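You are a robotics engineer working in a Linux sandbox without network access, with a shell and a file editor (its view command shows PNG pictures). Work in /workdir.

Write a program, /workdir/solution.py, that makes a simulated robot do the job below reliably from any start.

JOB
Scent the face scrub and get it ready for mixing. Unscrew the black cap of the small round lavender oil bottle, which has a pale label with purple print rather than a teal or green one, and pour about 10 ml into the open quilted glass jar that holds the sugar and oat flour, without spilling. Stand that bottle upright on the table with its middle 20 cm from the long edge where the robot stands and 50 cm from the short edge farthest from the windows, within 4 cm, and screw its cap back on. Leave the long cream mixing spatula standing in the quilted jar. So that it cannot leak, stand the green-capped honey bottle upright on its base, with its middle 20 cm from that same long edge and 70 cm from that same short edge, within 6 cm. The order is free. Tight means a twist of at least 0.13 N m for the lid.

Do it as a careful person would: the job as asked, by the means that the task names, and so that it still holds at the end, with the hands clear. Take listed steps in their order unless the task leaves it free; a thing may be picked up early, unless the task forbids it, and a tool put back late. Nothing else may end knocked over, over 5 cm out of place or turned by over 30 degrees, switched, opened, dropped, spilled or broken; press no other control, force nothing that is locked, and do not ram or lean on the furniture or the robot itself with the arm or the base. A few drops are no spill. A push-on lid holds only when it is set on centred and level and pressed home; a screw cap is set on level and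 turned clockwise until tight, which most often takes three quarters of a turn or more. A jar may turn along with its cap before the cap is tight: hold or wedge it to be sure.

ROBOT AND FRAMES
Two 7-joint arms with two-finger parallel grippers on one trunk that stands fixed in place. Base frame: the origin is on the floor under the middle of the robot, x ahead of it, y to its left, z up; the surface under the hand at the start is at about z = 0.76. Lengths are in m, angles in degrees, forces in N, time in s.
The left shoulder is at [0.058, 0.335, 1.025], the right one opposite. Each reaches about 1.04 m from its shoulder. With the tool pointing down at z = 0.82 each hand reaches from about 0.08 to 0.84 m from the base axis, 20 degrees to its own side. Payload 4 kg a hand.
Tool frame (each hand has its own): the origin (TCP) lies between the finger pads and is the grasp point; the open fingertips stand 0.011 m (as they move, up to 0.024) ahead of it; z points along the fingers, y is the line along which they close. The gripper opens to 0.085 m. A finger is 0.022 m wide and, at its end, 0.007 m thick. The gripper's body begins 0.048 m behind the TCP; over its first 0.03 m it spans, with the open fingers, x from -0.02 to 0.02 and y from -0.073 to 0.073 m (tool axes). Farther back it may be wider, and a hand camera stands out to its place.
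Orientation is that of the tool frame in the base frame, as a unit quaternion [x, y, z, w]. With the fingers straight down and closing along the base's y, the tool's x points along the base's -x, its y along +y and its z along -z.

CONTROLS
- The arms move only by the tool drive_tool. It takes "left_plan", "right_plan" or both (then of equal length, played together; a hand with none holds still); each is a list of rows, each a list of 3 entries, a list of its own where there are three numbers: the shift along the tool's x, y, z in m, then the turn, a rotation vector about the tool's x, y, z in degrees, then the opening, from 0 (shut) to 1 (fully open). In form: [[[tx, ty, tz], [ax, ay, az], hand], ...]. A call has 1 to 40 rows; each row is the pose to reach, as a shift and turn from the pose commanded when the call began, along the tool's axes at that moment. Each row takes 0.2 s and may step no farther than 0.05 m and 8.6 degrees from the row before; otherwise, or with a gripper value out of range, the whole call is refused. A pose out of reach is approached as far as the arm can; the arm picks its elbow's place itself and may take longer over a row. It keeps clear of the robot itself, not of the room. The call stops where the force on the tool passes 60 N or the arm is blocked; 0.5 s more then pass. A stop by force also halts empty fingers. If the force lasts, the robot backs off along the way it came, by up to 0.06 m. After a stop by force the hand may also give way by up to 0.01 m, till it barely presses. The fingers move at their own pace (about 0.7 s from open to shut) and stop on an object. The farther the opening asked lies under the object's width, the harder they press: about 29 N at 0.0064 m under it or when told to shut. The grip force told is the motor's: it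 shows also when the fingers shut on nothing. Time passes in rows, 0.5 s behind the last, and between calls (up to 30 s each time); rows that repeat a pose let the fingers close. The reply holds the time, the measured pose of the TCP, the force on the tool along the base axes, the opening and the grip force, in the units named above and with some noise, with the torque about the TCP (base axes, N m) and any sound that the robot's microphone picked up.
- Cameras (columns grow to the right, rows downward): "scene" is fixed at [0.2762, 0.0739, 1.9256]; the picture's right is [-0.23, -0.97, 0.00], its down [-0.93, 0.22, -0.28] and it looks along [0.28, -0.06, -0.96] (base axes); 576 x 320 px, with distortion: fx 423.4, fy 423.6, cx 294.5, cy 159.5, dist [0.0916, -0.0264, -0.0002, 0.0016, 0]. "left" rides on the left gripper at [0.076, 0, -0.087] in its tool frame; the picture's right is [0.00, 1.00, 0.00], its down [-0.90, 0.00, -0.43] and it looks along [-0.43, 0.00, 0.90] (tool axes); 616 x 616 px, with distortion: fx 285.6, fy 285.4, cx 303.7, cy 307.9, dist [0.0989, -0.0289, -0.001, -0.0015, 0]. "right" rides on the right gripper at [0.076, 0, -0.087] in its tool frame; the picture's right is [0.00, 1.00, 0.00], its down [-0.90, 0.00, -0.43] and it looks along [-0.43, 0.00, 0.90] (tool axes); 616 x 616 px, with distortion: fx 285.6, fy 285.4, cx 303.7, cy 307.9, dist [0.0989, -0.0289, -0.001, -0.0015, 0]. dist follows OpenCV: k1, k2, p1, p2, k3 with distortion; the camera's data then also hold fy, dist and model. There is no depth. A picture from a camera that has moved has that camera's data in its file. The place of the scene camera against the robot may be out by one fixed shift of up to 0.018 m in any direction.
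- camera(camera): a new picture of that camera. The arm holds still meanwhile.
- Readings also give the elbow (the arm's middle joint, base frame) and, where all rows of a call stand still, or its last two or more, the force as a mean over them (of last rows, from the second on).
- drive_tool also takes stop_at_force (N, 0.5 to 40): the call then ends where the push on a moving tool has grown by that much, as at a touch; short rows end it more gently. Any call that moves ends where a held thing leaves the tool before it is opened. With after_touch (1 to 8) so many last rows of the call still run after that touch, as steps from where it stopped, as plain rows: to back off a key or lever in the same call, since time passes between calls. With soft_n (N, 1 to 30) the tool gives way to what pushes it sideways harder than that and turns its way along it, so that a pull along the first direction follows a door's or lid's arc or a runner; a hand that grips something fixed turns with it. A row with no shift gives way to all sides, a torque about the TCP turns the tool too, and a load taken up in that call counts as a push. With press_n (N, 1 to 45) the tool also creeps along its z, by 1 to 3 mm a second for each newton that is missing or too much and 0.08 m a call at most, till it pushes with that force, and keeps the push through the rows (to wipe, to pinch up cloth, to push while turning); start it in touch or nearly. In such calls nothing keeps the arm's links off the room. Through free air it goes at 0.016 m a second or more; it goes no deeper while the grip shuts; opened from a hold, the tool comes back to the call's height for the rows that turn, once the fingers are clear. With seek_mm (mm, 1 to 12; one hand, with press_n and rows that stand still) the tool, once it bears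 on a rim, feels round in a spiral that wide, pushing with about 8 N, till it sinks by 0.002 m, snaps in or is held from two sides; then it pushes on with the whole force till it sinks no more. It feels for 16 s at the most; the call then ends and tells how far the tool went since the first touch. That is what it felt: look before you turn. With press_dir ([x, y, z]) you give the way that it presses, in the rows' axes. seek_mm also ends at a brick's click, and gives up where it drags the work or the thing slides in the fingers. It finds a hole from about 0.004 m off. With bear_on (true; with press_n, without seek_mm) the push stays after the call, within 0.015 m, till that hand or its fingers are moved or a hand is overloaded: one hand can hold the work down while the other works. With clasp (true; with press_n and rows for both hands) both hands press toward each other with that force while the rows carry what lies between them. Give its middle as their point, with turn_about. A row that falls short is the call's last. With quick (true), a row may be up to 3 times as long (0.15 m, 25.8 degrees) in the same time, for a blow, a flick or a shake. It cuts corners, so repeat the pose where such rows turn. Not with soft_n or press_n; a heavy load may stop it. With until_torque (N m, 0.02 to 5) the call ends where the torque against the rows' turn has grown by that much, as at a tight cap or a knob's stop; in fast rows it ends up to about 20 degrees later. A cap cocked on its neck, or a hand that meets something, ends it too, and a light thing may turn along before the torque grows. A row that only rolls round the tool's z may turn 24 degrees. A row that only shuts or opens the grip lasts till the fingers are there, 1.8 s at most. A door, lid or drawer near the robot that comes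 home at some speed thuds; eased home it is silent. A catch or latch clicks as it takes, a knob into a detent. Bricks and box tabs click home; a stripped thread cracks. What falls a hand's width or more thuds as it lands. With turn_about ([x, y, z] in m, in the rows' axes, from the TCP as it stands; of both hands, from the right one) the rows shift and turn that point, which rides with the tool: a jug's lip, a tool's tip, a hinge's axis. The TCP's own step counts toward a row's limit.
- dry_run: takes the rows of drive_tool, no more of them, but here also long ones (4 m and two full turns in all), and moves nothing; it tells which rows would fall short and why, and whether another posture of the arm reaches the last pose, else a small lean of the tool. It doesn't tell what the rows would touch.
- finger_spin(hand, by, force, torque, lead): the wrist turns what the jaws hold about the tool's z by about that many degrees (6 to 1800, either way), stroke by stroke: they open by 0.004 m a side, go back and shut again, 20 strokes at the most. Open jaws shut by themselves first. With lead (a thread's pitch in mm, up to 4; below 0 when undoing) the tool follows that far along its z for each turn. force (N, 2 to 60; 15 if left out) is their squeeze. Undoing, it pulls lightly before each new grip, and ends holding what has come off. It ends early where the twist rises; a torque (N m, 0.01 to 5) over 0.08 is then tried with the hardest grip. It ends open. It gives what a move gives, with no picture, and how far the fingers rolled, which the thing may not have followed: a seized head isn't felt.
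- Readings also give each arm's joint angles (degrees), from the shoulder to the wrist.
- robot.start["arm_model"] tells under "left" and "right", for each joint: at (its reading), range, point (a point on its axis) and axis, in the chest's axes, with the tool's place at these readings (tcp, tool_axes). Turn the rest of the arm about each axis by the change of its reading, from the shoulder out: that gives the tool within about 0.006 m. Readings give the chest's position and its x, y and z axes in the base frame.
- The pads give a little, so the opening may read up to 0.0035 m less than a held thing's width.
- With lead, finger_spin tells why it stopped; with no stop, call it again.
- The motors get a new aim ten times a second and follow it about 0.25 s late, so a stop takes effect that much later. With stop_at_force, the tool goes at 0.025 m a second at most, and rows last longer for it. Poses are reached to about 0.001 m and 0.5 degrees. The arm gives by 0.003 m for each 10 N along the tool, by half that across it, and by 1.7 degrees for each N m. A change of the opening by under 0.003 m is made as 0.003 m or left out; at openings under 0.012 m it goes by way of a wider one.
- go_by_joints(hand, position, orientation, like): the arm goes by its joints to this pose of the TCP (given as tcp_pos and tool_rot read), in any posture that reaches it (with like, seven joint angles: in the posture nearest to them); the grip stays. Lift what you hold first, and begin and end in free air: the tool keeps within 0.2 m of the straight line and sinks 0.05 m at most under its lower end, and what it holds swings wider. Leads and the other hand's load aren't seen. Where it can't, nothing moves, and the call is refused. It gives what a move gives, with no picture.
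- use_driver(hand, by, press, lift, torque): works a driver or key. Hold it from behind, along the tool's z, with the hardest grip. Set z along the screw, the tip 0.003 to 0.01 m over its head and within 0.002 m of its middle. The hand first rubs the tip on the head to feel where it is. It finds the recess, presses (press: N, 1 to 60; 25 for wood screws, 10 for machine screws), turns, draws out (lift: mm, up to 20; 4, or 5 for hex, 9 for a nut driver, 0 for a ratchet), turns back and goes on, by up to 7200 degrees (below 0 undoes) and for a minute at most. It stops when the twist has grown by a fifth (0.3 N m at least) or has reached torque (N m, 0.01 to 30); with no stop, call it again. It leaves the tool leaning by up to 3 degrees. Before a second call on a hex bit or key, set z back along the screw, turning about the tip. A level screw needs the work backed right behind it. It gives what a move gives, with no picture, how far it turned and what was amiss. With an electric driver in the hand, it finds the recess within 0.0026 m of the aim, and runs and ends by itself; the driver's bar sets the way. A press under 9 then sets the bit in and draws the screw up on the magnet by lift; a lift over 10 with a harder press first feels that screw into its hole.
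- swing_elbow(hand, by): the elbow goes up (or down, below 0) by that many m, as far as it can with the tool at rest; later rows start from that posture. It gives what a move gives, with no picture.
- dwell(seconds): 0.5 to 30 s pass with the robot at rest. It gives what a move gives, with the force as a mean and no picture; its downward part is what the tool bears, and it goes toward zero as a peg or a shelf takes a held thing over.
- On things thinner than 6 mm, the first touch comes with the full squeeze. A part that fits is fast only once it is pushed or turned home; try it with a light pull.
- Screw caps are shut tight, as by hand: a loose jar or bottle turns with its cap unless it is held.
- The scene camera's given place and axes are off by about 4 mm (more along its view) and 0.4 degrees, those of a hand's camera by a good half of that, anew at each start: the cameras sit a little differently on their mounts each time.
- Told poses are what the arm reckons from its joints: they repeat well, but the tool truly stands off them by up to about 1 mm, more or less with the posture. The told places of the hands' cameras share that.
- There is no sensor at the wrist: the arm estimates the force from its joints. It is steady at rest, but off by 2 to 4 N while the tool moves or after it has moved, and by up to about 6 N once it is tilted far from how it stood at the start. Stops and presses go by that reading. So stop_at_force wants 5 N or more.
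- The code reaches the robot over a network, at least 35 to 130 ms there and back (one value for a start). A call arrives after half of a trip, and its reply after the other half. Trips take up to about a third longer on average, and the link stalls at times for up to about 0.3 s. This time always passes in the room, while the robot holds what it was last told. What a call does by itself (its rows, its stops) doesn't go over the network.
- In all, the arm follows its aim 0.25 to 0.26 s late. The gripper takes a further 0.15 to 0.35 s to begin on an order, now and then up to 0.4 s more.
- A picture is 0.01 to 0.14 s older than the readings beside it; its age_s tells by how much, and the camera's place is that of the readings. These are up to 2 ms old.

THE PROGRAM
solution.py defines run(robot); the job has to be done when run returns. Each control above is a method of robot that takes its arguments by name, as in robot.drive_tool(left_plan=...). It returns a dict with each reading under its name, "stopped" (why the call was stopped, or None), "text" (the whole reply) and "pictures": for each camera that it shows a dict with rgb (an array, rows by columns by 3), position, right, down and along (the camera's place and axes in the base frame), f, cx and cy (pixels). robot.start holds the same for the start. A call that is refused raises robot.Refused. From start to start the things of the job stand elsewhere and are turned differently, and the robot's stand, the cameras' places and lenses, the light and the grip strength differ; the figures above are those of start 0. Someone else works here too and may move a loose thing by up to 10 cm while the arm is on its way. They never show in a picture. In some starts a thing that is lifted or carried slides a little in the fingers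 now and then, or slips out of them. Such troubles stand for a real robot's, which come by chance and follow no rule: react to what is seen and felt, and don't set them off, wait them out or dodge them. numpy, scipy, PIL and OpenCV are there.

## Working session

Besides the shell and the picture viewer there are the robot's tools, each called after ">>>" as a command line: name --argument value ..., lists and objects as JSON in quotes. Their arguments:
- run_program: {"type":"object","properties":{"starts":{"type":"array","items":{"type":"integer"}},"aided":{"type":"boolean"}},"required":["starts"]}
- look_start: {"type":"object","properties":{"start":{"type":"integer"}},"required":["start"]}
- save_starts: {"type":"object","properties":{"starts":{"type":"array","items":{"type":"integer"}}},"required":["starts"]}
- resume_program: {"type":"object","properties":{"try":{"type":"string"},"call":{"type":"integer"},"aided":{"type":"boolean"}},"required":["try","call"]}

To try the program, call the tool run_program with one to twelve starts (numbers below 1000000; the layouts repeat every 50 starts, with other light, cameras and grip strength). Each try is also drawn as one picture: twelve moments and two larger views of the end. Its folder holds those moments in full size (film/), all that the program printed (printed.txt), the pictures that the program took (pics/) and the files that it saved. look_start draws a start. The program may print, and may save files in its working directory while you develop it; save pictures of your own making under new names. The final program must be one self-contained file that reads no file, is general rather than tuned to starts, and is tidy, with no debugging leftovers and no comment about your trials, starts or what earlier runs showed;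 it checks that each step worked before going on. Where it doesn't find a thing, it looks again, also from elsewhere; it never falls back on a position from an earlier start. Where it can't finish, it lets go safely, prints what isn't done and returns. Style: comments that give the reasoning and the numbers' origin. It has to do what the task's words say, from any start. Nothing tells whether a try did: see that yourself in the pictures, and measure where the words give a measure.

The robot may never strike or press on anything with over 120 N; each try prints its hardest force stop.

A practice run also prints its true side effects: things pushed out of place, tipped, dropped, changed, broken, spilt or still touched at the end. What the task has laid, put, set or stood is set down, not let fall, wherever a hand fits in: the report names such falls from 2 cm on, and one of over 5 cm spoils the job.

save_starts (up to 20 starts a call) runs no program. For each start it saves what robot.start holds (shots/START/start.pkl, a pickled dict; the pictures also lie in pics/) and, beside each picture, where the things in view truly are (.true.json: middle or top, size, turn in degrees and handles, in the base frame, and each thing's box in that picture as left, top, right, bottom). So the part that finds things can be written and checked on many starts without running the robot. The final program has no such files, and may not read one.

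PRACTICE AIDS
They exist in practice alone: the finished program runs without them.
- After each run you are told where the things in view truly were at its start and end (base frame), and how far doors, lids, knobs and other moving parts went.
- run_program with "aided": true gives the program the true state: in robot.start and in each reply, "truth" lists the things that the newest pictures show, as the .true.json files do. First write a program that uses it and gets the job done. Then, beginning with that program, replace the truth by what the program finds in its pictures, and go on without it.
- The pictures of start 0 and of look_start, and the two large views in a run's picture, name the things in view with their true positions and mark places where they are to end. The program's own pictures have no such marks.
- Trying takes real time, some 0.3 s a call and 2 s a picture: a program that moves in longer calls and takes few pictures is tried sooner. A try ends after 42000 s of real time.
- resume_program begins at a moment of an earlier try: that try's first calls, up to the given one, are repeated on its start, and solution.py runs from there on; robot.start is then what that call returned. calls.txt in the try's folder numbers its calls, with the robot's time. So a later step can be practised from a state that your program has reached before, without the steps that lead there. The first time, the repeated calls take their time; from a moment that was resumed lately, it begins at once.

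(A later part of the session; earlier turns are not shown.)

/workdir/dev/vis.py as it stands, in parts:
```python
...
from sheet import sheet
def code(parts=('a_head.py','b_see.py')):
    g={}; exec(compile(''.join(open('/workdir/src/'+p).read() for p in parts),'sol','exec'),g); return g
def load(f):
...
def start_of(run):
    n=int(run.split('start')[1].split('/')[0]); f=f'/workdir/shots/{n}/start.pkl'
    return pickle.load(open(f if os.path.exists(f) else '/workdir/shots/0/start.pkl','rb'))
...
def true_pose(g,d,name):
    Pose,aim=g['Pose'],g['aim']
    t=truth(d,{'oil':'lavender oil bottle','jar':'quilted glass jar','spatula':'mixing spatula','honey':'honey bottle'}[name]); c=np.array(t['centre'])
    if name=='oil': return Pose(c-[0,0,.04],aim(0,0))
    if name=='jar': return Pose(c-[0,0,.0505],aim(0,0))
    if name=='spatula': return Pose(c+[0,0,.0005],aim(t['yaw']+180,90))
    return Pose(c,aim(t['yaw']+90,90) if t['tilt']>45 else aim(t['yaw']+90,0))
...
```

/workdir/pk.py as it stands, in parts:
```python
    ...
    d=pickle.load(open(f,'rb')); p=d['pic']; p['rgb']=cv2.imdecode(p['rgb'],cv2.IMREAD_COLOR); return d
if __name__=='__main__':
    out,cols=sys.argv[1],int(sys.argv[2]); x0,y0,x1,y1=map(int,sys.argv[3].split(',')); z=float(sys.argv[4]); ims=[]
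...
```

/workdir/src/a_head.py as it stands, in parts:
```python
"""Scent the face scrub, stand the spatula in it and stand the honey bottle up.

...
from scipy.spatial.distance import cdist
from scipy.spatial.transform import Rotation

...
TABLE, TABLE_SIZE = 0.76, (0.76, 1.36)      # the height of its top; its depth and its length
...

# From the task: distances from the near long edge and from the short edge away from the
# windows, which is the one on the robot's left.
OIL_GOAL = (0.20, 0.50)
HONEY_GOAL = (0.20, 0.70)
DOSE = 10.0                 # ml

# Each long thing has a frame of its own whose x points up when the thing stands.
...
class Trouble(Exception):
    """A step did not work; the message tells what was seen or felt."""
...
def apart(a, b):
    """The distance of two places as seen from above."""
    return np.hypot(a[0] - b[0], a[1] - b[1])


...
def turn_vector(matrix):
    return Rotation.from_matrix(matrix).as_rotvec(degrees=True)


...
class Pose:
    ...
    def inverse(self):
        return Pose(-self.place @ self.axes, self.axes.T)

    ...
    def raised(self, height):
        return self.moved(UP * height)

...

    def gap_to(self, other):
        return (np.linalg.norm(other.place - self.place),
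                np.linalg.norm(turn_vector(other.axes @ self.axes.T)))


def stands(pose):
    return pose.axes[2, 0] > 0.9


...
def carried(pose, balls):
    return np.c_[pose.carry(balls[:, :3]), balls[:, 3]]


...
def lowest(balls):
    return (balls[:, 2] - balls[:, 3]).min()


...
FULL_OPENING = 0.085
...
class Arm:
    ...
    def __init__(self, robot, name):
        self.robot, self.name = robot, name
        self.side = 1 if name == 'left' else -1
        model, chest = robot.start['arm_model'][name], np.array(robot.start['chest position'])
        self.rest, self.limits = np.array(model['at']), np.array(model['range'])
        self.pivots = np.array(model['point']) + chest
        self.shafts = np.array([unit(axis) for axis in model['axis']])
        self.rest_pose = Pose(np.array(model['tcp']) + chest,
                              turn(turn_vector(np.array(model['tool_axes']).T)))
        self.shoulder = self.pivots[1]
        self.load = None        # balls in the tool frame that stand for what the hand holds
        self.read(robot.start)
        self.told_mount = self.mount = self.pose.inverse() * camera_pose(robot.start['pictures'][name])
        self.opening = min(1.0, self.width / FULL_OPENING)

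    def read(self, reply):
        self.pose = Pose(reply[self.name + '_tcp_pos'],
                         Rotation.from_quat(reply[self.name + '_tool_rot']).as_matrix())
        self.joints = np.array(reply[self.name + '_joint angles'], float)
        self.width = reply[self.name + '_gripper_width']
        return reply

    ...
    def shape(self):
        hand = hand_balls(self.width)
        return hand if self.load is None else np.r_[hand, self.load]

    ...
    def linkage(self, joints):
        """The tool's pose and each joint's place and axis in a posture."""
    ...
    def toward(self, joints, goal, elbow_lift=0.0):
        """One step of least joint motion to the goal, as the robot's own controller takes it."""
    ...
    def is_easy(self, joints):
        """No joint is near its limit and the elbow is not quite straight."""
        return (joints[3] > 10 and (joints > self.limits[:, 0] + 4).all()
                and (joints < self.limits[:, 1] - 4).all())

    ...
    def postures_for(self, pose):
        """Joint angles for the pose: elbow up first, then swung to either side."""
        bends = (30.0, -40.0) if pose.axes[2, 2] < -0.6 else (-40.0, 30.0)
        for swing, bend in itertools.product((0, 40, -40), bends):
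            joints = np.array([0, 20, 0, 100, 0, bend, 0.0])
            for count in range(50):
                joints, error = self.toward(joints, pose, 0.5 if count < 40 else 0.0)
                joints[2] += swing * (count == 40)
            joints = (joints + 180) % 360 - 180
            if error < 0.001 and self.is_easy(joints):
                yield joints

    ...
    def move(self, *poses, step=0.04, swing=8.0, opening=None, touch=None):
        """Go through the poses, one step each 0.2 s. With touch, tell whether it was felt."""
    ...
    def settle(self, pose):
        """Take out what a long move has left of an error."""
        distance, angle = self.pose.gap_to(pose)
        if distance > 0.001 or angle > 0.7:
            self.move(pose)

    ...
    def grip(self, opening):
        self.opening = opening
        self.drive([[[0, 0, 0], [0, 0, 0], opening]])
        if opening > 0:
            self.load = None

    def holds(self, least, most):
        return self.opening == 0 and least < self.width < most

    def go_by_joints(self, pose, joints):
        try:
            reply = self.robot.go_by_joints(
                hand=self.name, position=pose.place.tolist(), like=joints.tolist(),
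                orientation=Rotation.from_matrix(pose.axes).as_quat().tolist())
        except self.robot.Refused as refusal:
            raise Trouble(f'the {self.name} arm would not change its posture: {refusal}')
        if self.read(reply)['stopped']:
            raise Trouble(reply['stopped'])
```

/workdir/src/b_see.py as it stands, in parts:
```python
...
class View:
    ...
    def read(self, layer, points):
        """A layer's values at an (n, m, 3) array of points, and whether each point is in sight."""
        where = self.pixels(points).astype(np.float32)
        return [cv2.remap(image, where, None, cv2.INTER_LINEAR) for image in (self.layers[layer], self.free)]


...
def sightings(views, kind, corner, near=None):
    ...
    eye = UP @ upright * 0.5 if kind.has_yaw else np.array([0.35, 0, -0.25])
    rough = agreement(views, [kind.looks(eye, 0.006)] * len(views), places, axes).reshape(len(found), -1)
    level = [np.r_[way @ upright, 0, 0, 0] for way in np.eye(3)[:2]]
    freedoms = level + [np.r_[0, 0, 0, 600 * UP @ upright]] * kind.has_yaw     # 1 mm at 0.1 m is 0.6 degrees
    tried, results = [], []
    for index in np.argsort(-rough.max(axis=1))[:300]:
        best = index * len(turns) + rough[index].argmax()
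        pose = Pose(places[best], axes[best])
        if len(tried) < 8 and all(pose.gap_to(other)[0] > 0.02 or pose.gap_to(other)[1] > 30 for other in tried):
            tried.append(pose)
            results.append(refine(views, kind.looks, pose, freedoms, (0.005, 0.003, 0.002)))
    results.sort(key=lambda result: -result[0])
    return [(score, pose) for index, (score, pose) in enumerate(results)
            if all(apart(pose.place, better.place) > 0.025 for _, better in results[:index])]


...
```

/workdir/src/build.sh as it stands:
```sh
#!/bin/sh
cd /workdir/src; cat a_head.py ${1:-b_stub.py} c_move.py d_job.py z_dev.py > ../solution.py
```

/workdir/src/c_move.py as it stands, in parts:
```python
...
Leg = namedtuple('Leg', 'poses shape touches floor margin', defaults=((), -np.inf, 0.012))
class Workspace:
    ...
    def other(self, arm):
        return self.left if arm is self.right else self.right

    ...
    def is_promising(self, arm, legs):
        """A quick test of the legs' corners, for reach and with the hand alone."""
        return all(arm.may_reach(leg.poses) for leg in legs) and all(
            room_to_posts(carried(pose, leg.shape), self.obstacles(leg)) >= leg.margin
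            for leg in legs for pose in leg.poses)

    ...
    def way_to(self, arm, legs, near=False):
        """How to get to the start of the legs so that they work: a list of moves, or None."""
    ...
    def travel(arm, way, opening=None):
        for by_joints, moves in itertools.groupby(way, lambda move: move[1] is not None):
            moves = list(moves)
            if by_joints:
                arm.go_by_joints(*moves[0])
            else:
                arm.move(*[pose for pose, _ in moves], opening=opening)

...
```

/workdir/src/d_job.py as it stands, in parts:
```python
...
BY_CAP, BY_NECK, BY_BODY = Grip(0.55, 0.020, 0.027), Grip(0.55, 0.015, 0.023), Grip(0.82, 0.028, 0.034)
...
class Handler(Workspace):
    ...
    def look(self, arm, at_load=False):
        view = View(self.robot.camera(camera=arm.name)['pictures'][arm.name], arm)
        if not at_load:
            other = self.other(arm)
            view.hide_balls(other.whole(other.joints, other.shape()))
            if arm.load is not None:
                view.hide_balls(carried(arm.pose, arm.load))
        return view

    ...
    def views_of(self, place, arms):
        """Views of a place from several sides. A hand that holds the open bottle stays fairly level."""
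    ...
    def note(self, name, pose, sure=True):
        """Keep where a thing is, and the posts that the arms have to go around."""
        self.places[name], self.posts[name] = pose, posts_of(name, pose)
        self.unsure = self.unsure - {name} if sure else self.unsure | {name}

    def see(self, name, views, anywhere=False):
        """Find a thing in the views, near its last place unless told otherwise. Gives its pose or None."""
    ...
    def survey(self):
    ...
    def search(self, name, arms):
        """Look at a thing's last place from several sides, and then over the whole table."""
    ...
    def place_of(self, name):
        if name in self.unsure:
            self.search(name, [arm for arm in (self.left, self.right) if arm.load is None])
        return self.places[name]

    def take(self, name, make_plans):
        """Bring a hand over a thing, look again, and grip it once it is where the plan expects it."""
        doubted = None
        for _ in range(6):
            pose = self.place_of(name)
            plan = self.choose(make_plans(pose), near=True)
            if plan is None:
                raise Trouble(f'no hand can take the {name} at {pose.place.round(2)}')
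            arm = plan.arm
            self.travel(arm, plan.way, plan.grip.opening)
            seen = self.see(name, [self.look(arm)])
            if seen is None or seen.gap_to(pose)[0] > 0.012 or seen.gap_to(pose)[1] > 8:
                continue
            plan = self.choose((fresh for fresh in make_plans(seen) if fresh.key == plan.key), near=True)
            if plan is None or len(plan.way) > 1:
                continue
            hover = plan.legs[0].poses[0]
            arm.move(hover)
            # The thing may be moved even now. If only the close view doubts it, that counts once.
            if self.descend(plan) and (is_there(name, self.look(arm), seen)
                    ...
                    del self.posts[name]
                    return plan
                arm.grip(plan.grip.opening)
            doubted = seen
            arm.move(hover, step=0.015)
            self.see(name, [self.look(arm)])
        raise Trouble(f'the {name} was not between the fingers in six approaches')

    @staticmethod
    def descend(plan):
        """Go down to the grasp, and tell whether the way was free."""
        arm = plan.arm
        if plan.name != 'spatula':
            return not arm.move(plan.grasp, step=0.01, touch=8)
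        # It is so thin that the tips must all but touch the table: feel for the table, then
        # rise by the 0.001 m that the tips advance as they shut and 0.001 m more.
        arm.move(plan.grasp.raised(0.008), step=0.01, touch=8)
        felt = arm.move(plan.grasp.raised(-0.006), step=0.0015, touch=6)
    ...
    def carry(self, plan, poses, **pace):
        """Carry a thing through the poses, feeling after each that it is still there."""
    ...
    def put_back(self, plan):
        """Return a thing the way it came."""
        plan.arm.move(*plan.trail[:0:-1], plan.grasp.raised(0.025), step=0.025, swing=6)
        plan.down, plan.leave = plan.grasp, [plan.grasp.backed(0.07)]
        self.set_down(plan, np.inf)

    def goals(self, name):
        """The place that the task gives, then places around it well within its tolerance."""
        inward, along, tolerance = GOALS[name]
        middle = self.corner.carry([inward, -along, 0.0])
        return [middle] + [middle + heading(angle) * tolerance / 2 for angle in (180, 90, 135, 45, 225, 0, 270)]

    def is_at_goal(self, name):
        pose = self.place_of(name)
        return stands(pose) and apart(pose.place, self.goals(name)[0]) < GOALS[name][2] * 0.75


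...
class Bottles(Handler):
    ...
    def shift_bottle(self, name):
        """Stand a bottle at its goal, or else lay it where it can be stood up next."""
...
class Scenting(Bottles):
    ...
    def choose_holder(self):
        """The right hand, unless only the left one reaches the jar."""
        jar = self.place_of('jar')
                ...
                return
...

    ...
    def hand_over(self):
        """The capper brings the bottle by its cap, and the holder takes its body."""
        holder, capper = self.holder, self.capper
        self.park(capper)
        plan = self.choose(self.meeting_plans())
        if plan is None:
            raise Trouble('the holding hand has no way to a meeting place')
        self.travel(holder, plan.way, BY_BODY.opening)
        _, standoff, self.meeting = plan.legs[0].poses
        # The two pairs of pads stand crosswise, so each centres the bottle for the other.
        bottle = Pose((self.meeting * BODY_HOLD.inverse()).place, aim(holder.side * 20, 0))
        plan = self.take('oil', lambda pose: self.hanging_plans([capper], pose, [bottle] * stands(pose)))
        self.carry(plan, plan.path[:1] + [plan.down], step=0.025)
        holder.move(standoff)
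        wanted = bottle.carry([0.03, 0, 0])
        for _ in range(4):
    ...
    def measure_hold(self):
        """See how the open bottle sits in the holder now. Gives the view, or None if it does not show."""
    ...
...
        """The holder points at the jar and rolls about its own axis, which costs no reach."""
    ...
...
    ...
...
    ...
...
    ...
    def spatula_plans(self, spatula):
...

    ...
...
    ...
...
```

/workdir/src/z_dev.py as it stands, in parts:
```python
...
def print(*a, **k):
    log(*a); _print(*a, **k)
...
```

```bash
                capper.grip(BY_CAP.opening)
            capper.roll_to(self.seated().axes)
            if came:
                return True
        return False

    def uncap(self):
        capper, seated = self.capper, self.seated()
        capper.move(seated.backed(0.01), seated, step=0.015, swing=5)
        capper.grip(0)
        if not capper.holds(BY_CAP):
            raise Trouble(f'the fingers shut to {capper.width:.3f} m, which is not the cap')
        if not self.unscrew():
            raise Trouble('the cap did not come off')
        # The seat is kept against the bottle as the camera shows it, so that errors of the fit cancel.
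        self.measure_hold()
        self.seat = (self.holder.pose * self.hold.inverse()).inverse() * seated
        capper.move(capper.pose.moved([0, capper.side * 0.28, 0.05]))

    def volume(self, highest):
        """The ml in the bottle, or None. Where the level does not show, other backgrounds are tried."""
        views, holds = [], []
        for swing in (0, 15, -15):
            turned = Pose(self.meeting.place, turn(UP * swing) @ self.meeting.axes)
            if self.try_to_go(self.holder, [turned]):
                self.robot.dwell(seconds=1.0)       # for the oil to come to rest
                view = self.measure_hold()
                if view:
                    views, holds = views + [view], holds + [self.hold]
                    level = oil_level(views, holds, highest)
                    if level:
                        return oil_below(level)
        return None

    def pour_plans(self, jar, tilt, hold):
        """The holder points at the jar and rolls about its own axis, which costs no reach."""
        holder = self.holder
        shape = np.r_[hand_balls(0.031), carried(hold.inverse(), BALLS['oil'])]
        for skew, dip, side in itertools.product((0, 20, -20, 40, -40, 60, -60), (12, 20), (-1, 1)):
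            azimuth = holder.bearing(jar.place) + skew
            # Nothing runs at 28 degrees short of the last tilt: the dose takes 11 of them.
            poses = [pouring_pose(jar.place, azimuth, dip, side * holder.side, angle, hold)
                     for angle in tilt - np.arange(40, -1, -2)]
            hover = poses[0].raised(0.035)
            stage = self.cruising(Pose(hover.backed(0.08).place, aim(azimuth, dip)), shape)
            yield SimpleNamespace(arm=holder, key=(skew, dip, side), stage=stage, hover=hover, poses=poses,
                                  legs=[Leg([stage, hover], shape), Leg(poses, shape, ('jar',))])

    def aim_at_jar(self, tilt):
        """Bring the lip over the jar, short of pouring. Gives the rest of the way, or None to begin anew."""
        holder = self.holder
        if 'jar' in self.unsure:
            self.search('jar', [holder])
        jar = self.places['jar']
        plan = self.choose(self.pour_plans(jar, tilt, self.hold))
        if plan is None:
            raise Trouble('the holding hand cannot reach the jar')
        self.travel(holder, plan.way)
        holder.move(plan.hover, swing=6)
        # The jar may have been moved and the bottle may have slid, so both are seen at the last moment.
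        for _ in range(4):
            before = plan.poses[-1]
            self.measure_hold()
            seen = self.see('jar', [self.look(holder)])
            if seen is None or apart(seen.place, jar.place) > 0.02:
                break
            plan = next(fresh for fresh in self.pour_plans(seen, tilt, self.hold) if fresh.key == plan.key)
            distance, angle = plan.poses[-1].gap_to(before)
            if holder.pose.gap_to(plan.poses[6])[1] < 4 and distance < 0.005 and angle < 2:
                return plan
            holder.move(*plan.poses[0 if holder.pose.gap_to(plan.poses[6])[1] > 8 else 6:7:2], step=0.015)
        holder.move(plan.hover, plan.stage, swing=6)
        return None

    def pour(self, tilt):
        holder = self.holder
        plan = next(filter(None, (self.aim_at_jar(tilt) for _ in range(4))), None)
        if plan is None:
            raise Trouble('the jar was never where the bottle was aimed')
        try:
            # 2 degrees a row: brisk enough that the oil leaves the lip instead of running down the neck.
            holder.move(*plan.poses[7:])
            self.robot.dwell(seconds=2.5)
            self.poured = DOSE
        finally:
            holder.move(*plan.poses[-3::-2], plan.hover, plan.stage)

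    def dose(self):
        """Pour to the tilt that leaves 10 ml less, and tilt a little farther if the level says so."""
        self.full = self.full or self.volume(0.062)
        if self.full is None:
            raise Trouble('the level of the oil does not show')
        tilt = EMPTY_TILT - (self.full - DOSE) / ML_PER_DEGREE
        for _ in range(3):
            self.pour(tilt)
            # A level that has sunk behind the label is low enough.
            self.poured = self.full - (self.volume(0.052) or self.full - DOSE)
            if self.poured > ENOUGH:
                return
            tilt += min(3.0, (DOSE - self.poured) / ML_PER_DEGREE)

    def recap(self):
        """Set the cap on the neck, let it feel its way down, and turn it until it is tight."""
        holder, capper = self.holder, self.capper
        self.go(holder, self.meeting)
        for _ in range(3):
            if not capper.holds(BY_CAP):
                raise Trouble('the cap slipped out of the fingers')
            self.measure_hold()
            seated = self.seated()
            on_rim = seated.backed(MOUTH - CAP_FOOT)
            capper.move(on_rim.backed(0.04))
            capper.move(on_rim.backed(0.005), step=0.01, touch=8)
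            capper.drive([[[0, 0, 0], [0, 0, 0], 0]] * 3, press_n=8, seek_mm=6)
            # On the thread it stands 0.003 m high; on the rim 0.015 m.
            if seated.inverse().carry(capper.pose.place)[2] < -0.009:
                capper.move(capper.pose.backed(0.04), step=0.015)
                continue
            # Twice the 0.13 N m that count as tight. A cocked cap binds within the first half turn.
            reply = self.spin(by=720, force=30, torque=0.3)
            capper.grip(BY_CAP.opening)
            capper.roll_to(seated.axes)
            capper.move(seated)
            self.capped = 'rose to the torque' in reply['text'] and abs(reply['fingers rolled']) > 180
            if self.capped:
                return
            capper.grip(0)
            if not self.unscrew():
                break
        raise Trouble('the cap did not go on tight')

    def hand_back(self):
        """The capper takes the bottle, by its cap or else by its neck, and stands it at its goal."""
        holder, capper = self.holder, self.capper
        if capper.load is not None and capper.holds(BY_CAP):
            self.lay_cap_down()
        capper.grip(BY_CAP.opening)
        self.go(holder, self.meeting)
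        deep = self.seated().backed(-0.005)
        capper.move(*[deep.backed(0.05)] * (capper.pose.gap_to(deep)[0] > 0.02), deep, step=0.025)
        capper.grip(0)
        grip = BY_CAP if capper.holds(BY_CAP) else BY_NECK
        if not capper.holds(grip):
            raise Trouble('the bottle could not be taken back from the holding hand')
        hold = cap_hold(0)
        plan = Transfer(capper, 'oil', grip, capper.pose * hold.inverse(), hold, None)
        capper.load, self.in_hand[capper] = plan.load, plan
        plan.grasp = Pose(self.goals('oil')[0], aim(holder.side * 20, 0)) * hold     # where to put it back
        holder.grip(BY_BODY.opening)
        holder.move(holder.pose.backed(0.10), holder.pose.backed(0.10).moved([0, holder.side * 0.2, 0.08]))
        downs = [Pose(goal, aim(holder.side * 20, 0)) * hold for goal in self.goals('oil')]
        choice = self.choose(SimpleNamespace(arm=capper, legs=[Leg([down.raised(0.03), down], plan.laden)])
                             for down in downs)
        if choice is None:
            raise Trouble('there is no clear way to the place for the oil bottle')
        plan.down = choice.legs[0].poses[1]
        plan.leave = [plan.down.backed(0.065)]
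        self.carry(plan, [pose for pose, _ in choice.way], step=0.025)
        self.set_down(plan)
        self.see('oil', [self.look(capper)])

    def lay_cap_down(self):
        """Put a cap that would not go on beside the bottle's goal, open side down."""
        capper = self.capper
        down = Pose(over(self.goals('oil')[0] + [-0.06, capper.side * 0.08, 0], CAP_GRIP - CAP_FOOT + 0.003),
                    aim(capper.side * -20, 90))
        self.go(capper, down.raised(0.03))
        capper.move(down.raised(-0.01), step=0.002, touch=6)
        capper.grip(BY_CAP.opening)
        capper.move(self.cruising(down, capper.shape(), 0.12))

    def scent(self):
        """Open the bottle, pour and shut it; whatever happens, it is stood up afterwards."""
        self.place_of('oil')
        self.choose_holder()
        self.hand_over()
        try:
            self.uncap()
            try:
                self.dose()
            finally:
                if self.holder.holds(BY_BODY):
                    self.recap()
        finally:
            if self.holder.holds(BY_BODY):
                self.hand_back()
            else:
                self.note('oil', Pose(over(self.holder.pose.place, 0.02), aim(0, 90)), sure=False)


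# ------------------------------------------------------------- the spatula and the whole

def spatula_hold(along, extra, roll=0.0, yaw=0.0):
    """The tool's pose on the spatula: the lowest corner of the shut tips is level with its underside."""
    axes = turn([0, 0, yaw]) @ pitch(extra) @ turn([roll, 0, 0])
    tip = axes[:, 2] * fingertip(0.013)
    corner = 0.011 * abs(axes[2, 0]) + 0.0135 * abs(axes[2, 1])
    return Pose([along, 0, SPATULA_THICK / 2 - corner] - tip, axes)


class Job(Scenting):
    def __init__(self, robot):
        super().__init__(robot)
        self.in_jar = False

    def jar_plans(self, spatula):
        """Pinch the handle, pitch the hand up so that the blade hangs, and lower it into the jar.

        The hand dips past the vertical at the grasp by as much as it dips under the horizontal
        at the jar.
        """
        jar = self.places['jar'].place
        arms = sorted((self.right, self.left), key=lambda arm: apart(arm.shoulder, spatula.place))
        for roll, arm, extra, skew in itertools.product((0, 6, -6, 12, -12), arms, (15, 8, 25),
                                                        (0, 20, -20, 40, -40, 60)):
            plan = Transfer(arm, 'spatula', BY_HANDLE, spatula, spatula_hold(0.045, extra, roll),
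                            (arm.name, roll, extra, skew))
            plan.hold = spatula_hold(0.045, extra)      # lifted, it lies flat on the pads
            bearing, lifted = arm.bearing(jar), self.cruising(plan.grasp, plan.laden)
            inward, outward = (Pose(over(arm.shoulder + heading(bearing) * reach, height), aim(bearing, dip + extra))
                               for reach, height, dip in ((0.5, 0.24, 90), (0.62, 0.28, 0)))
            down = Pose(over(jar, SPATULA_HALF + 0.008), aim(bearing + skew, 0)) * plan.hold
            path = [lifted, *by_quarters(lifted, inward), outward, down.raised(JAR_HEIGHT + 0.025)]
            plan.via(0.075, path, down, [down.backed(0.06), down.backed(0.09).raised(0.05)], 0.004)
            plan.legs[2:3] = [plan.legs[2]._replace(poses=path[1:]), Leg([down], hand_balls(0.013), ('spatula',))]
            yield plan

    def relay_plans(self, spatula):
        """Lay the spatula down near the front edge, where it is in easier reach."""
        arms = sorted((self.right, self.left), key=lambda arm: apart(arm.shoulder, spatula.place))
        for roll, arm, extra, yaw, along, place, swing in itertools.product(
                (0, 7, -7, 14, -14), arms, (0, -15, -30, -42), (0, 180), (0.0, 0.045, -0.035), (0.88, 1.05), (0, 45, -45)):
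            plan = Transfer(arm, 'spatula', BY_HANDLE, spatula, spatula_hold(along, extra, roll, yaw),
                            (arm.name, roll, extra, yaw, along, place, swing))
            target = Pose(self.corner.carry([0.18, -place, SPATULA_THICK / 2]), aim(azimuth_of_pose(spatula) + swing, 90))
            if apart(target.place, spatula.place) > 0.05:
                down = target * plan.hold
                path = [self.cruising(plan.grasp, plan.laden), self.cruising(down, plan.laden), down.raised(0.02)]
                plan.via(0.075, path, down, [down.backed(0.075)], 0.004)
                plan.legs[2] = plan.legs[2]._replace(margin=0.02)
                yield plan

    def spatula_plans(self, spatula):
        return itertools.chain(self.jar_plans(spatula), self.relay_plans(spatula))

    def follow_jar(self, plan, watcher):
        """With the blade over the jar, look whether the jar is still there, and go after it if not."""
        for _ in range(3):
            before = self.places['jar']
            views = [self.look(plan.arm)] + [self.look(watcher)] * (watcher is not None)
            if not self.see('jar', views):
                self.search('jar', [self.other(plan.arm)])
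            shift = self.places['jar'].place - before.place
            plan.down, *plan.leave = (pose.moved(shift) for pose in [plan.down, *plan.leave])
            top = plan.down.raised(JAR_HEIGHT + 0.025)
            if not self.works(plan.arm, plan.arm.joints, [Leg([top], plan.laden, margin=0.008),
                                                          Leg([plan.down], hand_balls(0.013))]):
                break
            self.carry(plan, [top])
            if np.linalg.norm(shift) < 0.008:
                return
        raise Trouble('the spatula could not be brought over the jar where that stands now')

    def shift_spatula(self):
        """Stand the spatula in the jar, or else lay it where that can be done next."""
        self.place_of('jar'), self.place_of('spatula')
        self.park_both()
        plan = self.take('spatula', self.spatula_plans)
        self.carry(plan, plan.path, step=0.03, swing=7)
        if not stands(plan.down * plan.hold.inverse()):
            self.set_down(plan)
            self.see('spatula', [self.look(plan.arm)])
            return
        self.follow_jar(plan, None)
        self.set_down(plan, 0.05)
        jar = self.places['jar']
        self.posts['spatula'] = self.spatula_post()
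        views = itertools.chain([self.look(plan.arm)], itertools.islice(self.views_of(jar.place, [plan.arm]), 2))
        self.in_jar = any(shows_spatula_in(view, jar) for view in views)
        if not self.in_jar:
            raise Trouble('the spatula does not show in the jar')

    def spatula_post(self):
        """The spatula in the jar may lean to any side."""
        return [(*self.places['jar'].place[:2], 0.06, TABLE + 0.19)]

    def spatula_comes_first(self):
        """It does if it can be taken now and, standing in the jar, leaves a way to the honey."""
        self.place_of('jar')
        if not self.choose(self.spatula_plans(self.place_of('spatula'))):
            return False
        honey, lying = self.place_of('honey'), self.posts['spatula']
        self.posts['spatula'] = self.spatula_post()
        leaves_way = self.choose(self.bottle_plans('honey', honey)) is not None
        self.posts['spatula'] = lying
        return leaves_way

    def next_step(self, given_up):
        """The name and the action of what to do next, or None."""
        if self.poured < ENOUGH and self.capped and not self.in_jar and 'pouring' not in given_up:
            return 'pouring', self.scent if stands(self.place_of('oil')) else lambda: self.shift_bottle('oil')
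        if 'oil' not in given_up and self.capped and not self.is_at_goal('oil'):
            return 'oil', lambda: self.shift_bottle('oil')
        spatula = not self.in_jar and 'spatula' not in given_up
        honey = 'honey' not in given_up and not self.is_at_goal('honey')
        if spatula and honey:
            self.park_both()
        if spatula and (not honey or self.spatula_comes_first()):
            return 'spatula', self.shift_spatula
        return ('honey', lambda: self.shift_bottle('honey')) if honey else None
EOF
```

```text
(no output)
```

```bash
cd /workdir; python - <<'EOF'
def edit(path,pairs):
    s=open(path).read()
    for a,b in pairs:
        assert s.count(a)==1,a
        s=s.replace(a,b)
    open(path,'w').write(s)
s=open('src/d_job.py').read()
i=s.index('    def aim_at_jar'); j=s.index('    def pour(self')
s=s[:i]+'''    def look_and_replan(self, plan, tilt):
        """The same plan for the bottle and the jar as they are seen now; None if the jar has gone."""
        before = self.places['jar']
        self.measure_hold()
        seen = self.see('jar', [self.look(self.holder)])
        if seen is None or apart(seen.place, before.place) > 0.02:
            return None
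        return next(fresh for fresh in self.pour_plans(seen, tilt, self.hold) if fresh.key == plan.key)

    def aim_at_jar(self, tilt):
        """Bring the lip over the jar, short of pouring. Gives the plan, or None to begin anew."""
        holder = self.holder
        if 'jar' in self.unsure:
            self.search('jar', [holder])
        first = self.choose(self.pour_plans(self.places['jar'], tilt, self.hold))
        if first is None:
            raise Trouble('the holding hand cannot reach the jar')
        self.travel(holder, first.way)
        holder.move(first.hover, swing=6)
        # The jar may be moved and the bottle may slide, so both are seen again at the last moment.
        plan = self.look_and_replan(first, tilt)
        if plan:
            holder.move(*plan.dry[::2], step=0.015)
        for _ in range(3):
            plan = plan and self.look_and_replan(plan, tilt)
            if plan:
                distance, angle = holder.pose.gap_to(plan.dry[-1])
                if distance < 0.005 and angle < 3:
                    return plan
                holder.move(plan.dry[-1], step=0.015)
        holder.move(holder.pose.raised(0.03), first.hover, first.stage, swing=6)
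        return None

'''+s[j:]
i=s.index('    def next_step')
s=s[:i]+'''    def undone(self):
        done = {'pour': self.poured > ENOUGH, 'cap': self.capped, 'oil': self.is_at_goal('oil'),
                'spatula': self.in_jar, 'honey': self.is_at_goal('honey')}
        return [task for task in done if not done[task]]

    def look_over_bottles(self):
        """A last look, since later steps or other people may have disturbed what stood."""
        self.park_both()
        middle = (self.goals('oil')[0] + self.goals('honey')[0]) / 2
        views = list(itertools.islice(self.views_of(middle, [self.left, self.right]), 2))
        for name in ('oil', 'honey'):
            if views and self.is_at_goal(name):
                self.see(name, views)

    def let_go(self, arm):
        """Put back what a hand holds. Failing that, lower it as far as it goes and open."""
        try:
            if arm in self.in_hand:
                self.put_back(self.in_hand[arm])
            elif arm is self.capper and arm.load is not None and arm.holds(BY_CAP):
                self.lay_cap_down()
        except Trouble as trouble:
            print(f'While putting it back: {trouble}.')
        if arm.load is not None and arm.width > 0.005:
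            arm.move(arm.pose.raised(TABLE + 0.003 - lowest(carried(arm.pose, arm.shape()))), step=0.01, touch=6)
        if arm.opening == 0:
            arm.grip(min(1.0, (arm.width + 0.03) / FULL_OPENING))
        if arm in self.in_hand:
            plan = self.in_hand.pop(arm)
            self.note(plan.name, arm.pose * plan.hold.inverse(), sure=False)

    def work(self):
        """Go on with the first thing that is not done, giving each three chances to go wrong."""
        self.survey()
        failures, looked_over = dict.fromkeys(TASKS, 0), False
        for _ in range(24):
            # An open bottle whose cap is off the hand is left alone, and oil is not poured past the spatula.
            barred = {'cap'} | ({'pour'} if self.in_jar else set()) | (set() if self.capped else {'pour', 'oil'})
            tasks = [task for task in self.undone() if failures[task] < 3 and task not in barred]
            if not tasks and looked_over:
                return
            task, looked_over = (tasks[0], False) if tasks else ('oil', True)
            try:
                if task == 'spatula' and 'honey' in tasks and not self.spatula_comes_first():
                    task = 'honey'
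                if looked_over:
                    self.look_over_bottles()
                elif task == 'pour':
                    self.scent()
                elif task == 'spatula':
                    self.shift_spatula()
                else:
                    self.shift_bottle(task)
            except Trouble as trouble:
                print(f'Trying to {TASKS[task]}: {trouble}.')
                failures[task] += 1
                self.let_go(self.left)
                self.let_go(self.right)


def run(robot):
    job = Job(robot)
    try:
        job.work()
        job.park_both()
    except (Trouble, robot.Refused) as trouble:
        print(f'Stopping: {trouble}.')
    for task in job.undone():
        print(f'Not done: {TASKS[task]}.')
'''
open('src/d_job.py','w').write(s)
edit('src/d_job.py',[
("""        pose = self.place_of(name)
        return stands(pose) and apart(pose.place, self.goals(name)[0]) < GOALS[name][2] * 0.75
""","""        return (name not in self.unsure and stands(self.places[name])
                and apart(self.places[name].place, self.goals(name)[0]) < GOALS[name][2] * 0.75)
"""),
("""        self.place_of(name)
        self.park_both()
        plan = self.take(name, lambda bottle""","""        self.place_of(name)
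        if self.is_at_goal(name):
            return
        self.park_both()
        plan = self.take(name, lambda bottle"""),
("""        self.place_of('oil')
        self.choose_holder()""","""        if not stands(self.place_of('oil')):
            self.shift_bottle('oil')
            return
        self.choose_holder()"""),
("""            # Nothing runs at 28 degrees short of the last tilt: the dose takes 11 of them.
""","""            # Nothing runs yet at 28 degrees short of the last tilt, as the dose takes 11 of them.
"""),
("""stage=stage, hover=hover, poses=poses,
                                  legs=[""","""stage=stage, hover=hover,
                                  dry=poses[:7], wet=poses[7:], legs=["""),
("holder.move(*plan.poses[7:])","holder.move(*plan.wet)"),
("holder.move(*plan.poses[-3::-2], plan.hover, plan.stage)","holder.move(*(plan.dry + plan.wet)[-3::-2], plan.hover, plan.stage)"),
("""        self.place_of('jar')
        if not self.choose(self.spatula_plans(self.place_of('spatula'))):
            return False
        honey, lying = self.place_of('honey'), self.posts['spatula']
""","""        _, spatula, honey = (self.place_of(name) for name in ('jar', 'spatula', 'honey'))
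        self.park_both()
        if not self.choose(self.spatula_plans(spatula)):
            return False
        lying = self.posts['spatula']
"""),
("""class Job(Scenting):
""","""TASKS = {'pour': 'pour 10 ml of the lavender oil into the jar', 'cap': 'screw the cap on tight',
         'oil': 'stand the lavender bottle at its place', 'spatula': 'stand the spatula in the jar',
         'honey': 'stand the honey bottle at its place'}


class Job(Scenting):
"""),
])
edit('src/a_head.py',[
("""# From the task: distances from the near long edge and from the short edge away from the
# windows, which is the one on the robot's left.
OIL_GOAL = (0.20, 0.50)
HONEY_GOAL = (0.20, 0.70)
DOSE = 10.0                 # ml
""","""# From the task: the distances from the near long edge and from the short edge away from the
# windows, which is the one on the robot's left, and the tolerance.
GOALS = {'oil': (0.20, 0.50, 0.04), 'honey': (0.20, 0.70, 0.06)}
DOSE, ENOUGH = 10.0, 8.0    # ml; the level tells the dose to about 1 ml
"""),
("""    def holds(self, least, most):
        return self.opening == 0 and least < self.width < most""","""    def holds(self, grip):
        return self.opening == 0 and grip.least < self.width < grip.most"""),
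("""        self.load = None        # balls""","""        self.refused = []       # postures that the robot would not go to by its joints
        self.load = None        # balls"""),
("""            if error < 0.001 and self.is_easy(joints):
                yield joints""","""            if (error < 0.001 and self.is_easy(joints)
                    and all(np.abs(joints - other).max() > 5 for other in self.refused)):
                yield joints"""),
("""        except self.robot.Refused as refusal:
            raise Trouble(f'the {self.name} arm would not change its posture: {refusal}')
        if self.read(reply)['stopped']:
            raise Trouble(reply['stopped'])""","""        except self.robot.Refused:
            self.refused.append(joints)
            return False
        if self.read(reply)['stopped']:
            raise Trouble(reply['stopped'])
        return True"""),
("""    def go_by_joints(self, pose, joints):
""","""    def go_by_joints(self, pose, joints):
        \"\"\"Change the posture on the way to a pose; tells whether the robot would do that.\"\"\"
"""),
])
s=open('src/c_move.py').read()
i=s.index('    @staticmethod\n    def travel')
s=s[:i]+'''    def travel(self, plan, opening=None):
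        """Go the plan's way. If the robot refuses a change of posture, another one is sought."""
        arm = plan.arm
        for _ in range(4):
            before = [pose for pose, _ in itertools.takewhile(lambda move: move[1] is None, plan.way)]
            arm.move(*before, opening=opening)
            rest = plan.way[len(before):]
            if not rest or arm.go_by_joints(*rest[0]):
                arm.move(*[pose for pose, _ in rest[1:]])
                return
            plan.way = self.way_to(arm, plan.legs)
            if plan.way is None:
                break
        raise Trouble(f'the {arm.name} arm would not change its posture')

    def choose(self, plans, near=False):
        """The first of the plans that works, with the way to its start, or None."""
        for plan in plans:
            if self.is_promising(plan.arm, plan.legs):
                plan.way = self.way_to(plan.arm, plan.legs, near)
                if plan.way:
                    return plan
        return None

    def try_to_go(self, arm, poses):
        """Take the hand to the first of the poses that it can get to; tells whether there was one."""
        plan = self.choose(SimpleNamespace(arm=arm, legs=[Leg([pose], arm.shape())]) for pose in poses)
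        if plan and arm.pose.gap_to(plan.way[-1][0]) > (0.002,) or plan and arm.pose.gap_to(plan.way[-1][0])[1] > 1:
            self.travel(plan)
        return plan is not None

    def go(self, arm, *poses):
        if not self.try_to_go(arm, poses):
            raise Trouble(f'the {arm.name} hand has no clear way to {poses[0].place.round(2)}')

    def park(self, arm):
        """High up on its own side, where the hand is out of the other's way and of all things."""
        if arm.pose.place[1] * arm.side < 0.38 or arm.pose.place[2] < 1.08:
            self.go(arm, *[Pose([x, arm.side * 0.42, 1.1], aim(azimuth, dip))
                           for x, dip, azimuth in itertools.product((0.42, 0.5), (70, 90), (0, 60, -60))])

    def park_both(self):
        """The higher hand goes first, as it may stand in the other's way."""
        for arm in sorted((self.left, self.right), key=lambda arm: -arm.pose.place[2]):
            self.park(arm)
'''
s=s.replace("""        if plan and arm.pose.gap_to(plan.way[-1][0]) > (0.002,) or plan and arm.pose.gap_to(plan.way[-1][0])[1] > 1:
""","""        if plan and not arm.pose.is_near(plan.way[-1][0], 0.002, 1):
""")
open('src/c_move.py','w').write(s)
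edit('src/a_head.py',[
("""    def gap_to(self, other):
        return (np.linalg.norm(other.place - self.place),
                np.linalg.norm(turn_vector(other.axes @ self.axes.T)))
""","""    def gap_to(self, other):
        return (np.linalg.norm(other.place - self.place),
                np.linalg.norm(turn_vector(other.axes @ self.axes.T)))

    def is_near(self, other, distance, angle):
        return np.less(self.gap_to(other), (distance, angle)).all()
"""),
("""        distance, angle = self.pose.gap_to(pose)
        if distance > 0.001 or angle > 0.7:
            self.move(pose)""","""        if not self.pose.is_near(pose, 0.001, 0.7):
            self.move(pose)"""),
])
edit('src/b_see.py',[("all(pose.gap_to(other)[0] > 0.02 or pose.gap_to(other)[1] > 30 for other in tried)","not any(pose.is_near(other, 0.02, 30) for other in tried)")])
edit('src/d_job.py',[
("self.travel(arm, plan.way, plan.grip.opening)","self.travel(plan, plan.grip.opening)"),
("self.travel(holder, plan.way, BY_BODY.opening)","self.travel(plan, BY_BODY.opening)"),
("self.travel(holder, first.way)","self.travel(first)"),
("seen is None or seen.gap_to(pose)[0] > 0.012 or seen.gap_to(pose)[1] > 8:","seen is None or not seen.is_near(pose, 0.012, 8):"),
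("""                distance, angle = holder.pose.gap_to(plan.dry[-1])
                if distance < 0.005 and angle < 3:""","""                if holder.pose.is_near(plan.dry[-1], 0.005, 3):"""),
])
EOF
cat > src/b_stub.py <<'EOF'


class View:
    def __init__(self, picture, arm): self.tool = arm.pose
    def hide_balls(self, balls): pass
KINDS = {'oil': [None]}
held_looks = hanging_looks = None
def calibrate(arm, view): pass
def find_corner(views): return Pose(WORLD['corner'], np.eye(3))
def find(name, views, corner, near=None, others=()): return WORLD[name]
def sightings(views, kind, corner):
    c = WORLD['corner'] - [0.35, 0.65, 0.76]
    return [(1, Pose(c + p, np.eye(3))) for p in ([0.75, 0.335, 0.76], [0.71, 0.195, 0.76], [0.665, 0.575, 0.76])]
def is_there(name, view, pose): return True
def shows_spatula_in(view, jar): return True
def fit_in_hand(view, looks, tool, hold): return hold
def oil_level(views, holds, highest): return 25.3 if highest > 0.06 else 15.3
def oil_below(level): return level
EOF
cat > dev/fake.py <<'EOF'
"""kinematic stand-in for the robot: checks plans offline with true places"""
import os,pickle,json,sys,time,io,contextlib
import numpy as np
def load(parts):
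    g={}; exec(compile(''.join(open('/workdir/src/'+p).read() for p in parts),'sol','exec'),g); return g
class Fake:
    class Refused(Exception): pass
    def __init__(s,g,n,edit=None):
        s.g=g; s.start=pickle.load(open(f'/workdir/shots/{n}/start.pkl','rb')); s.A={h:g['Arm'](s,h) for h in('left','right')}
        s.q={h:s.A[h].joints for h in s.A}; s.w={h:0.085 for h in s.A}; s.t=0; s.nj=0; T={}; s.keys=[]
        for c in('scene','left','right'):
            for t in json.load(open(f'/workdir/shots/{n}/pics/000_{c}.true.json'))['things']: T.setdefault(t['name'],t)
        Pose,over,aim=g['Pose'],g['over'],g['aim']; h=np.array(T['honey bottle']['centre']); sp=T['mixing spatula']
        s.W=g['WORLD']={'corner':h-[0.766-0.35,-0.009-0.65,0.028],'oil':Pose(over(h+[0.019,0.274,0],0),aim(0,0)),'jar':Pose(over(T['quilted glass jar']['centre'],0),aim(0,0)),
            'spatula':Pose(over(sp['centre'],0.0025),aim(sp['yaw']+180,90)),'honey':Pose(over(h,0.028),aim(T['honey bottle']['yaw']+90,90))}
        if edit: edit(s.W)
    def reply(s,stopped=None):
        r={'stopped':stopped,'text':'come off, rose to the torque','fingers rolled':270,'clock':s.t}
        for h,a in s.A.items():
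            P=a.linkage(s.q[h])[0]; r[h+'_tcp_pos']=P.place; r[h+'_tool_rot']=s.g['Rotation'].from_matrix(P.axes).as_quat(); r[h+'_joint angles']=s.q[h]; r[h+'_gripper_width']=s.w[h]
        return r
    def drive_tool(s,left_plan=None,right_plan=None,stop_at_force=None,**kw):
        h='left' if left_plan else 'right'; rows=left_plan or right_plan; a=s.A[h]; g=s.g; P=a.linkage(s.q[h])[0]; last=g['Pose']([0,0,0],np.eye(3)); assert len(rows)<=40
        f=sys._getframe(); names=[]; loc={}
        while f: names.append(f.f_code.co_name); loc.setdefault(f.f_code.co_name,f.f_locals); f=f.f_back
        if 'seek_mm' in kw: rows=[[[0,0,0.017],[0,0,0],0]]
        stop=None
        if stop_at_force==6:
            z=loc['set_down']['plan'].down.place[2] if 'set_down' in names else loc['descend']['plan'].grasp.place[2] if 'descend' in names else 0
            keep=[r for r in rows if P.carry(r[0])[2]>z-0.001]
            if len(keep)<len(rows): stop='touch'
            rows=keep
        for sh,rv,op in rows:
            row=g['Pose'](sh,g['turn'](rv)); d,an=last.gap_to(row); assert d<=0.05 and an<=8.6,(d,an); last=row
            for _ in range(4): s.q[h]=np.clip(a.toward(s.q[h],P*row)[0],a.limits[:,0],a.limits[:,1])
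            if op>0: s.w[h]=op*0.085
            elif 'take' in names: gr=loc['take']['plan'].grip; s.w[h]=(gr.least+gr.most)/2
            elif s.w[h]>0.06 and ('hand_over' in names): s.w[h]=0.031
            elif 0.04<s.w[h]<0.05: s.w[h]=0.0236
        s.t+=0.5+0.2*len(rows)
        if 'set_down' in names and stop:
            p=loc['set_down']['plan']; s.W[p.name]=p.down*p.hold.inverse(); s.keys.append(p.name[0]+':'+','.join(str(k)[0] if isinstance(k,(str,bool)) else '%.3g'%k for k in (p.key or ())[:7]))
        return s.reply(stop)
    def go_by_joints(s,hand,like,**kw): s.q[hand]=np.array(like); s.t+=8; s.nj+=1; return s.reply()
    def finger_spin(s,**kw): s.t+=30; return s.reply()
    def dwell(s,seconds): s.t+=seconds; return s.reply()
    def camera(s,camera): return {'pictures':{camera:None}}
def one(n,edit=None):
    import traceback
    g=load(['a_head.py','b_stub.py','c_move.py','d_job.py']); r=Fake(g,n,edit and (lambda W:edit(g,W))); t=time.time()
    try:
        with contextlib.redirect_stdout(io.StringIO()) as o: g['run'](r)
        res=' '.join(l for l in o.getvalue().split('\n') if l) or 'ok'
    except Exception as e: res=repr(e)+' '+'<'.join(f.name+':'+str(f.lineno) for f in traceback.extract_tb(e.__traceback__)[::-1])
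    return '%d t%.0f j%d cpu%.0f %s %s'%(n,r.t,r.nj,time.time()-t,' '.join(r.keys),res[:400])
if __name__=='__main__':
    for n in map(int,sys.argv[1:]): print(one(n),flush=True)
EOF
timeout 500 python dev/fake.py 0 1 2
```

```text
0 t27 j1 cpu0  TypeError("can't multiply sequence by non-int of type 'numpy.bool'") <lambda>:906<take:657<hand_over:906<scent:1146<work:1322<run:1337<one:52
1 t27 j1 cpu0  TypeError("can't multiply sequence by non-int of type 'numpy.bool'") <lambda>:906<take:657<hand_over:906<scent:1146<work:1322<run:1337<one:52
2 t31 j2 cpu0  TypeError("can't multiply sequence by non-int of type 'numpy.bool'") <lambda>:906<take:657<hand_over:906<scent:1146<work:1322<run:1337<one:52
```

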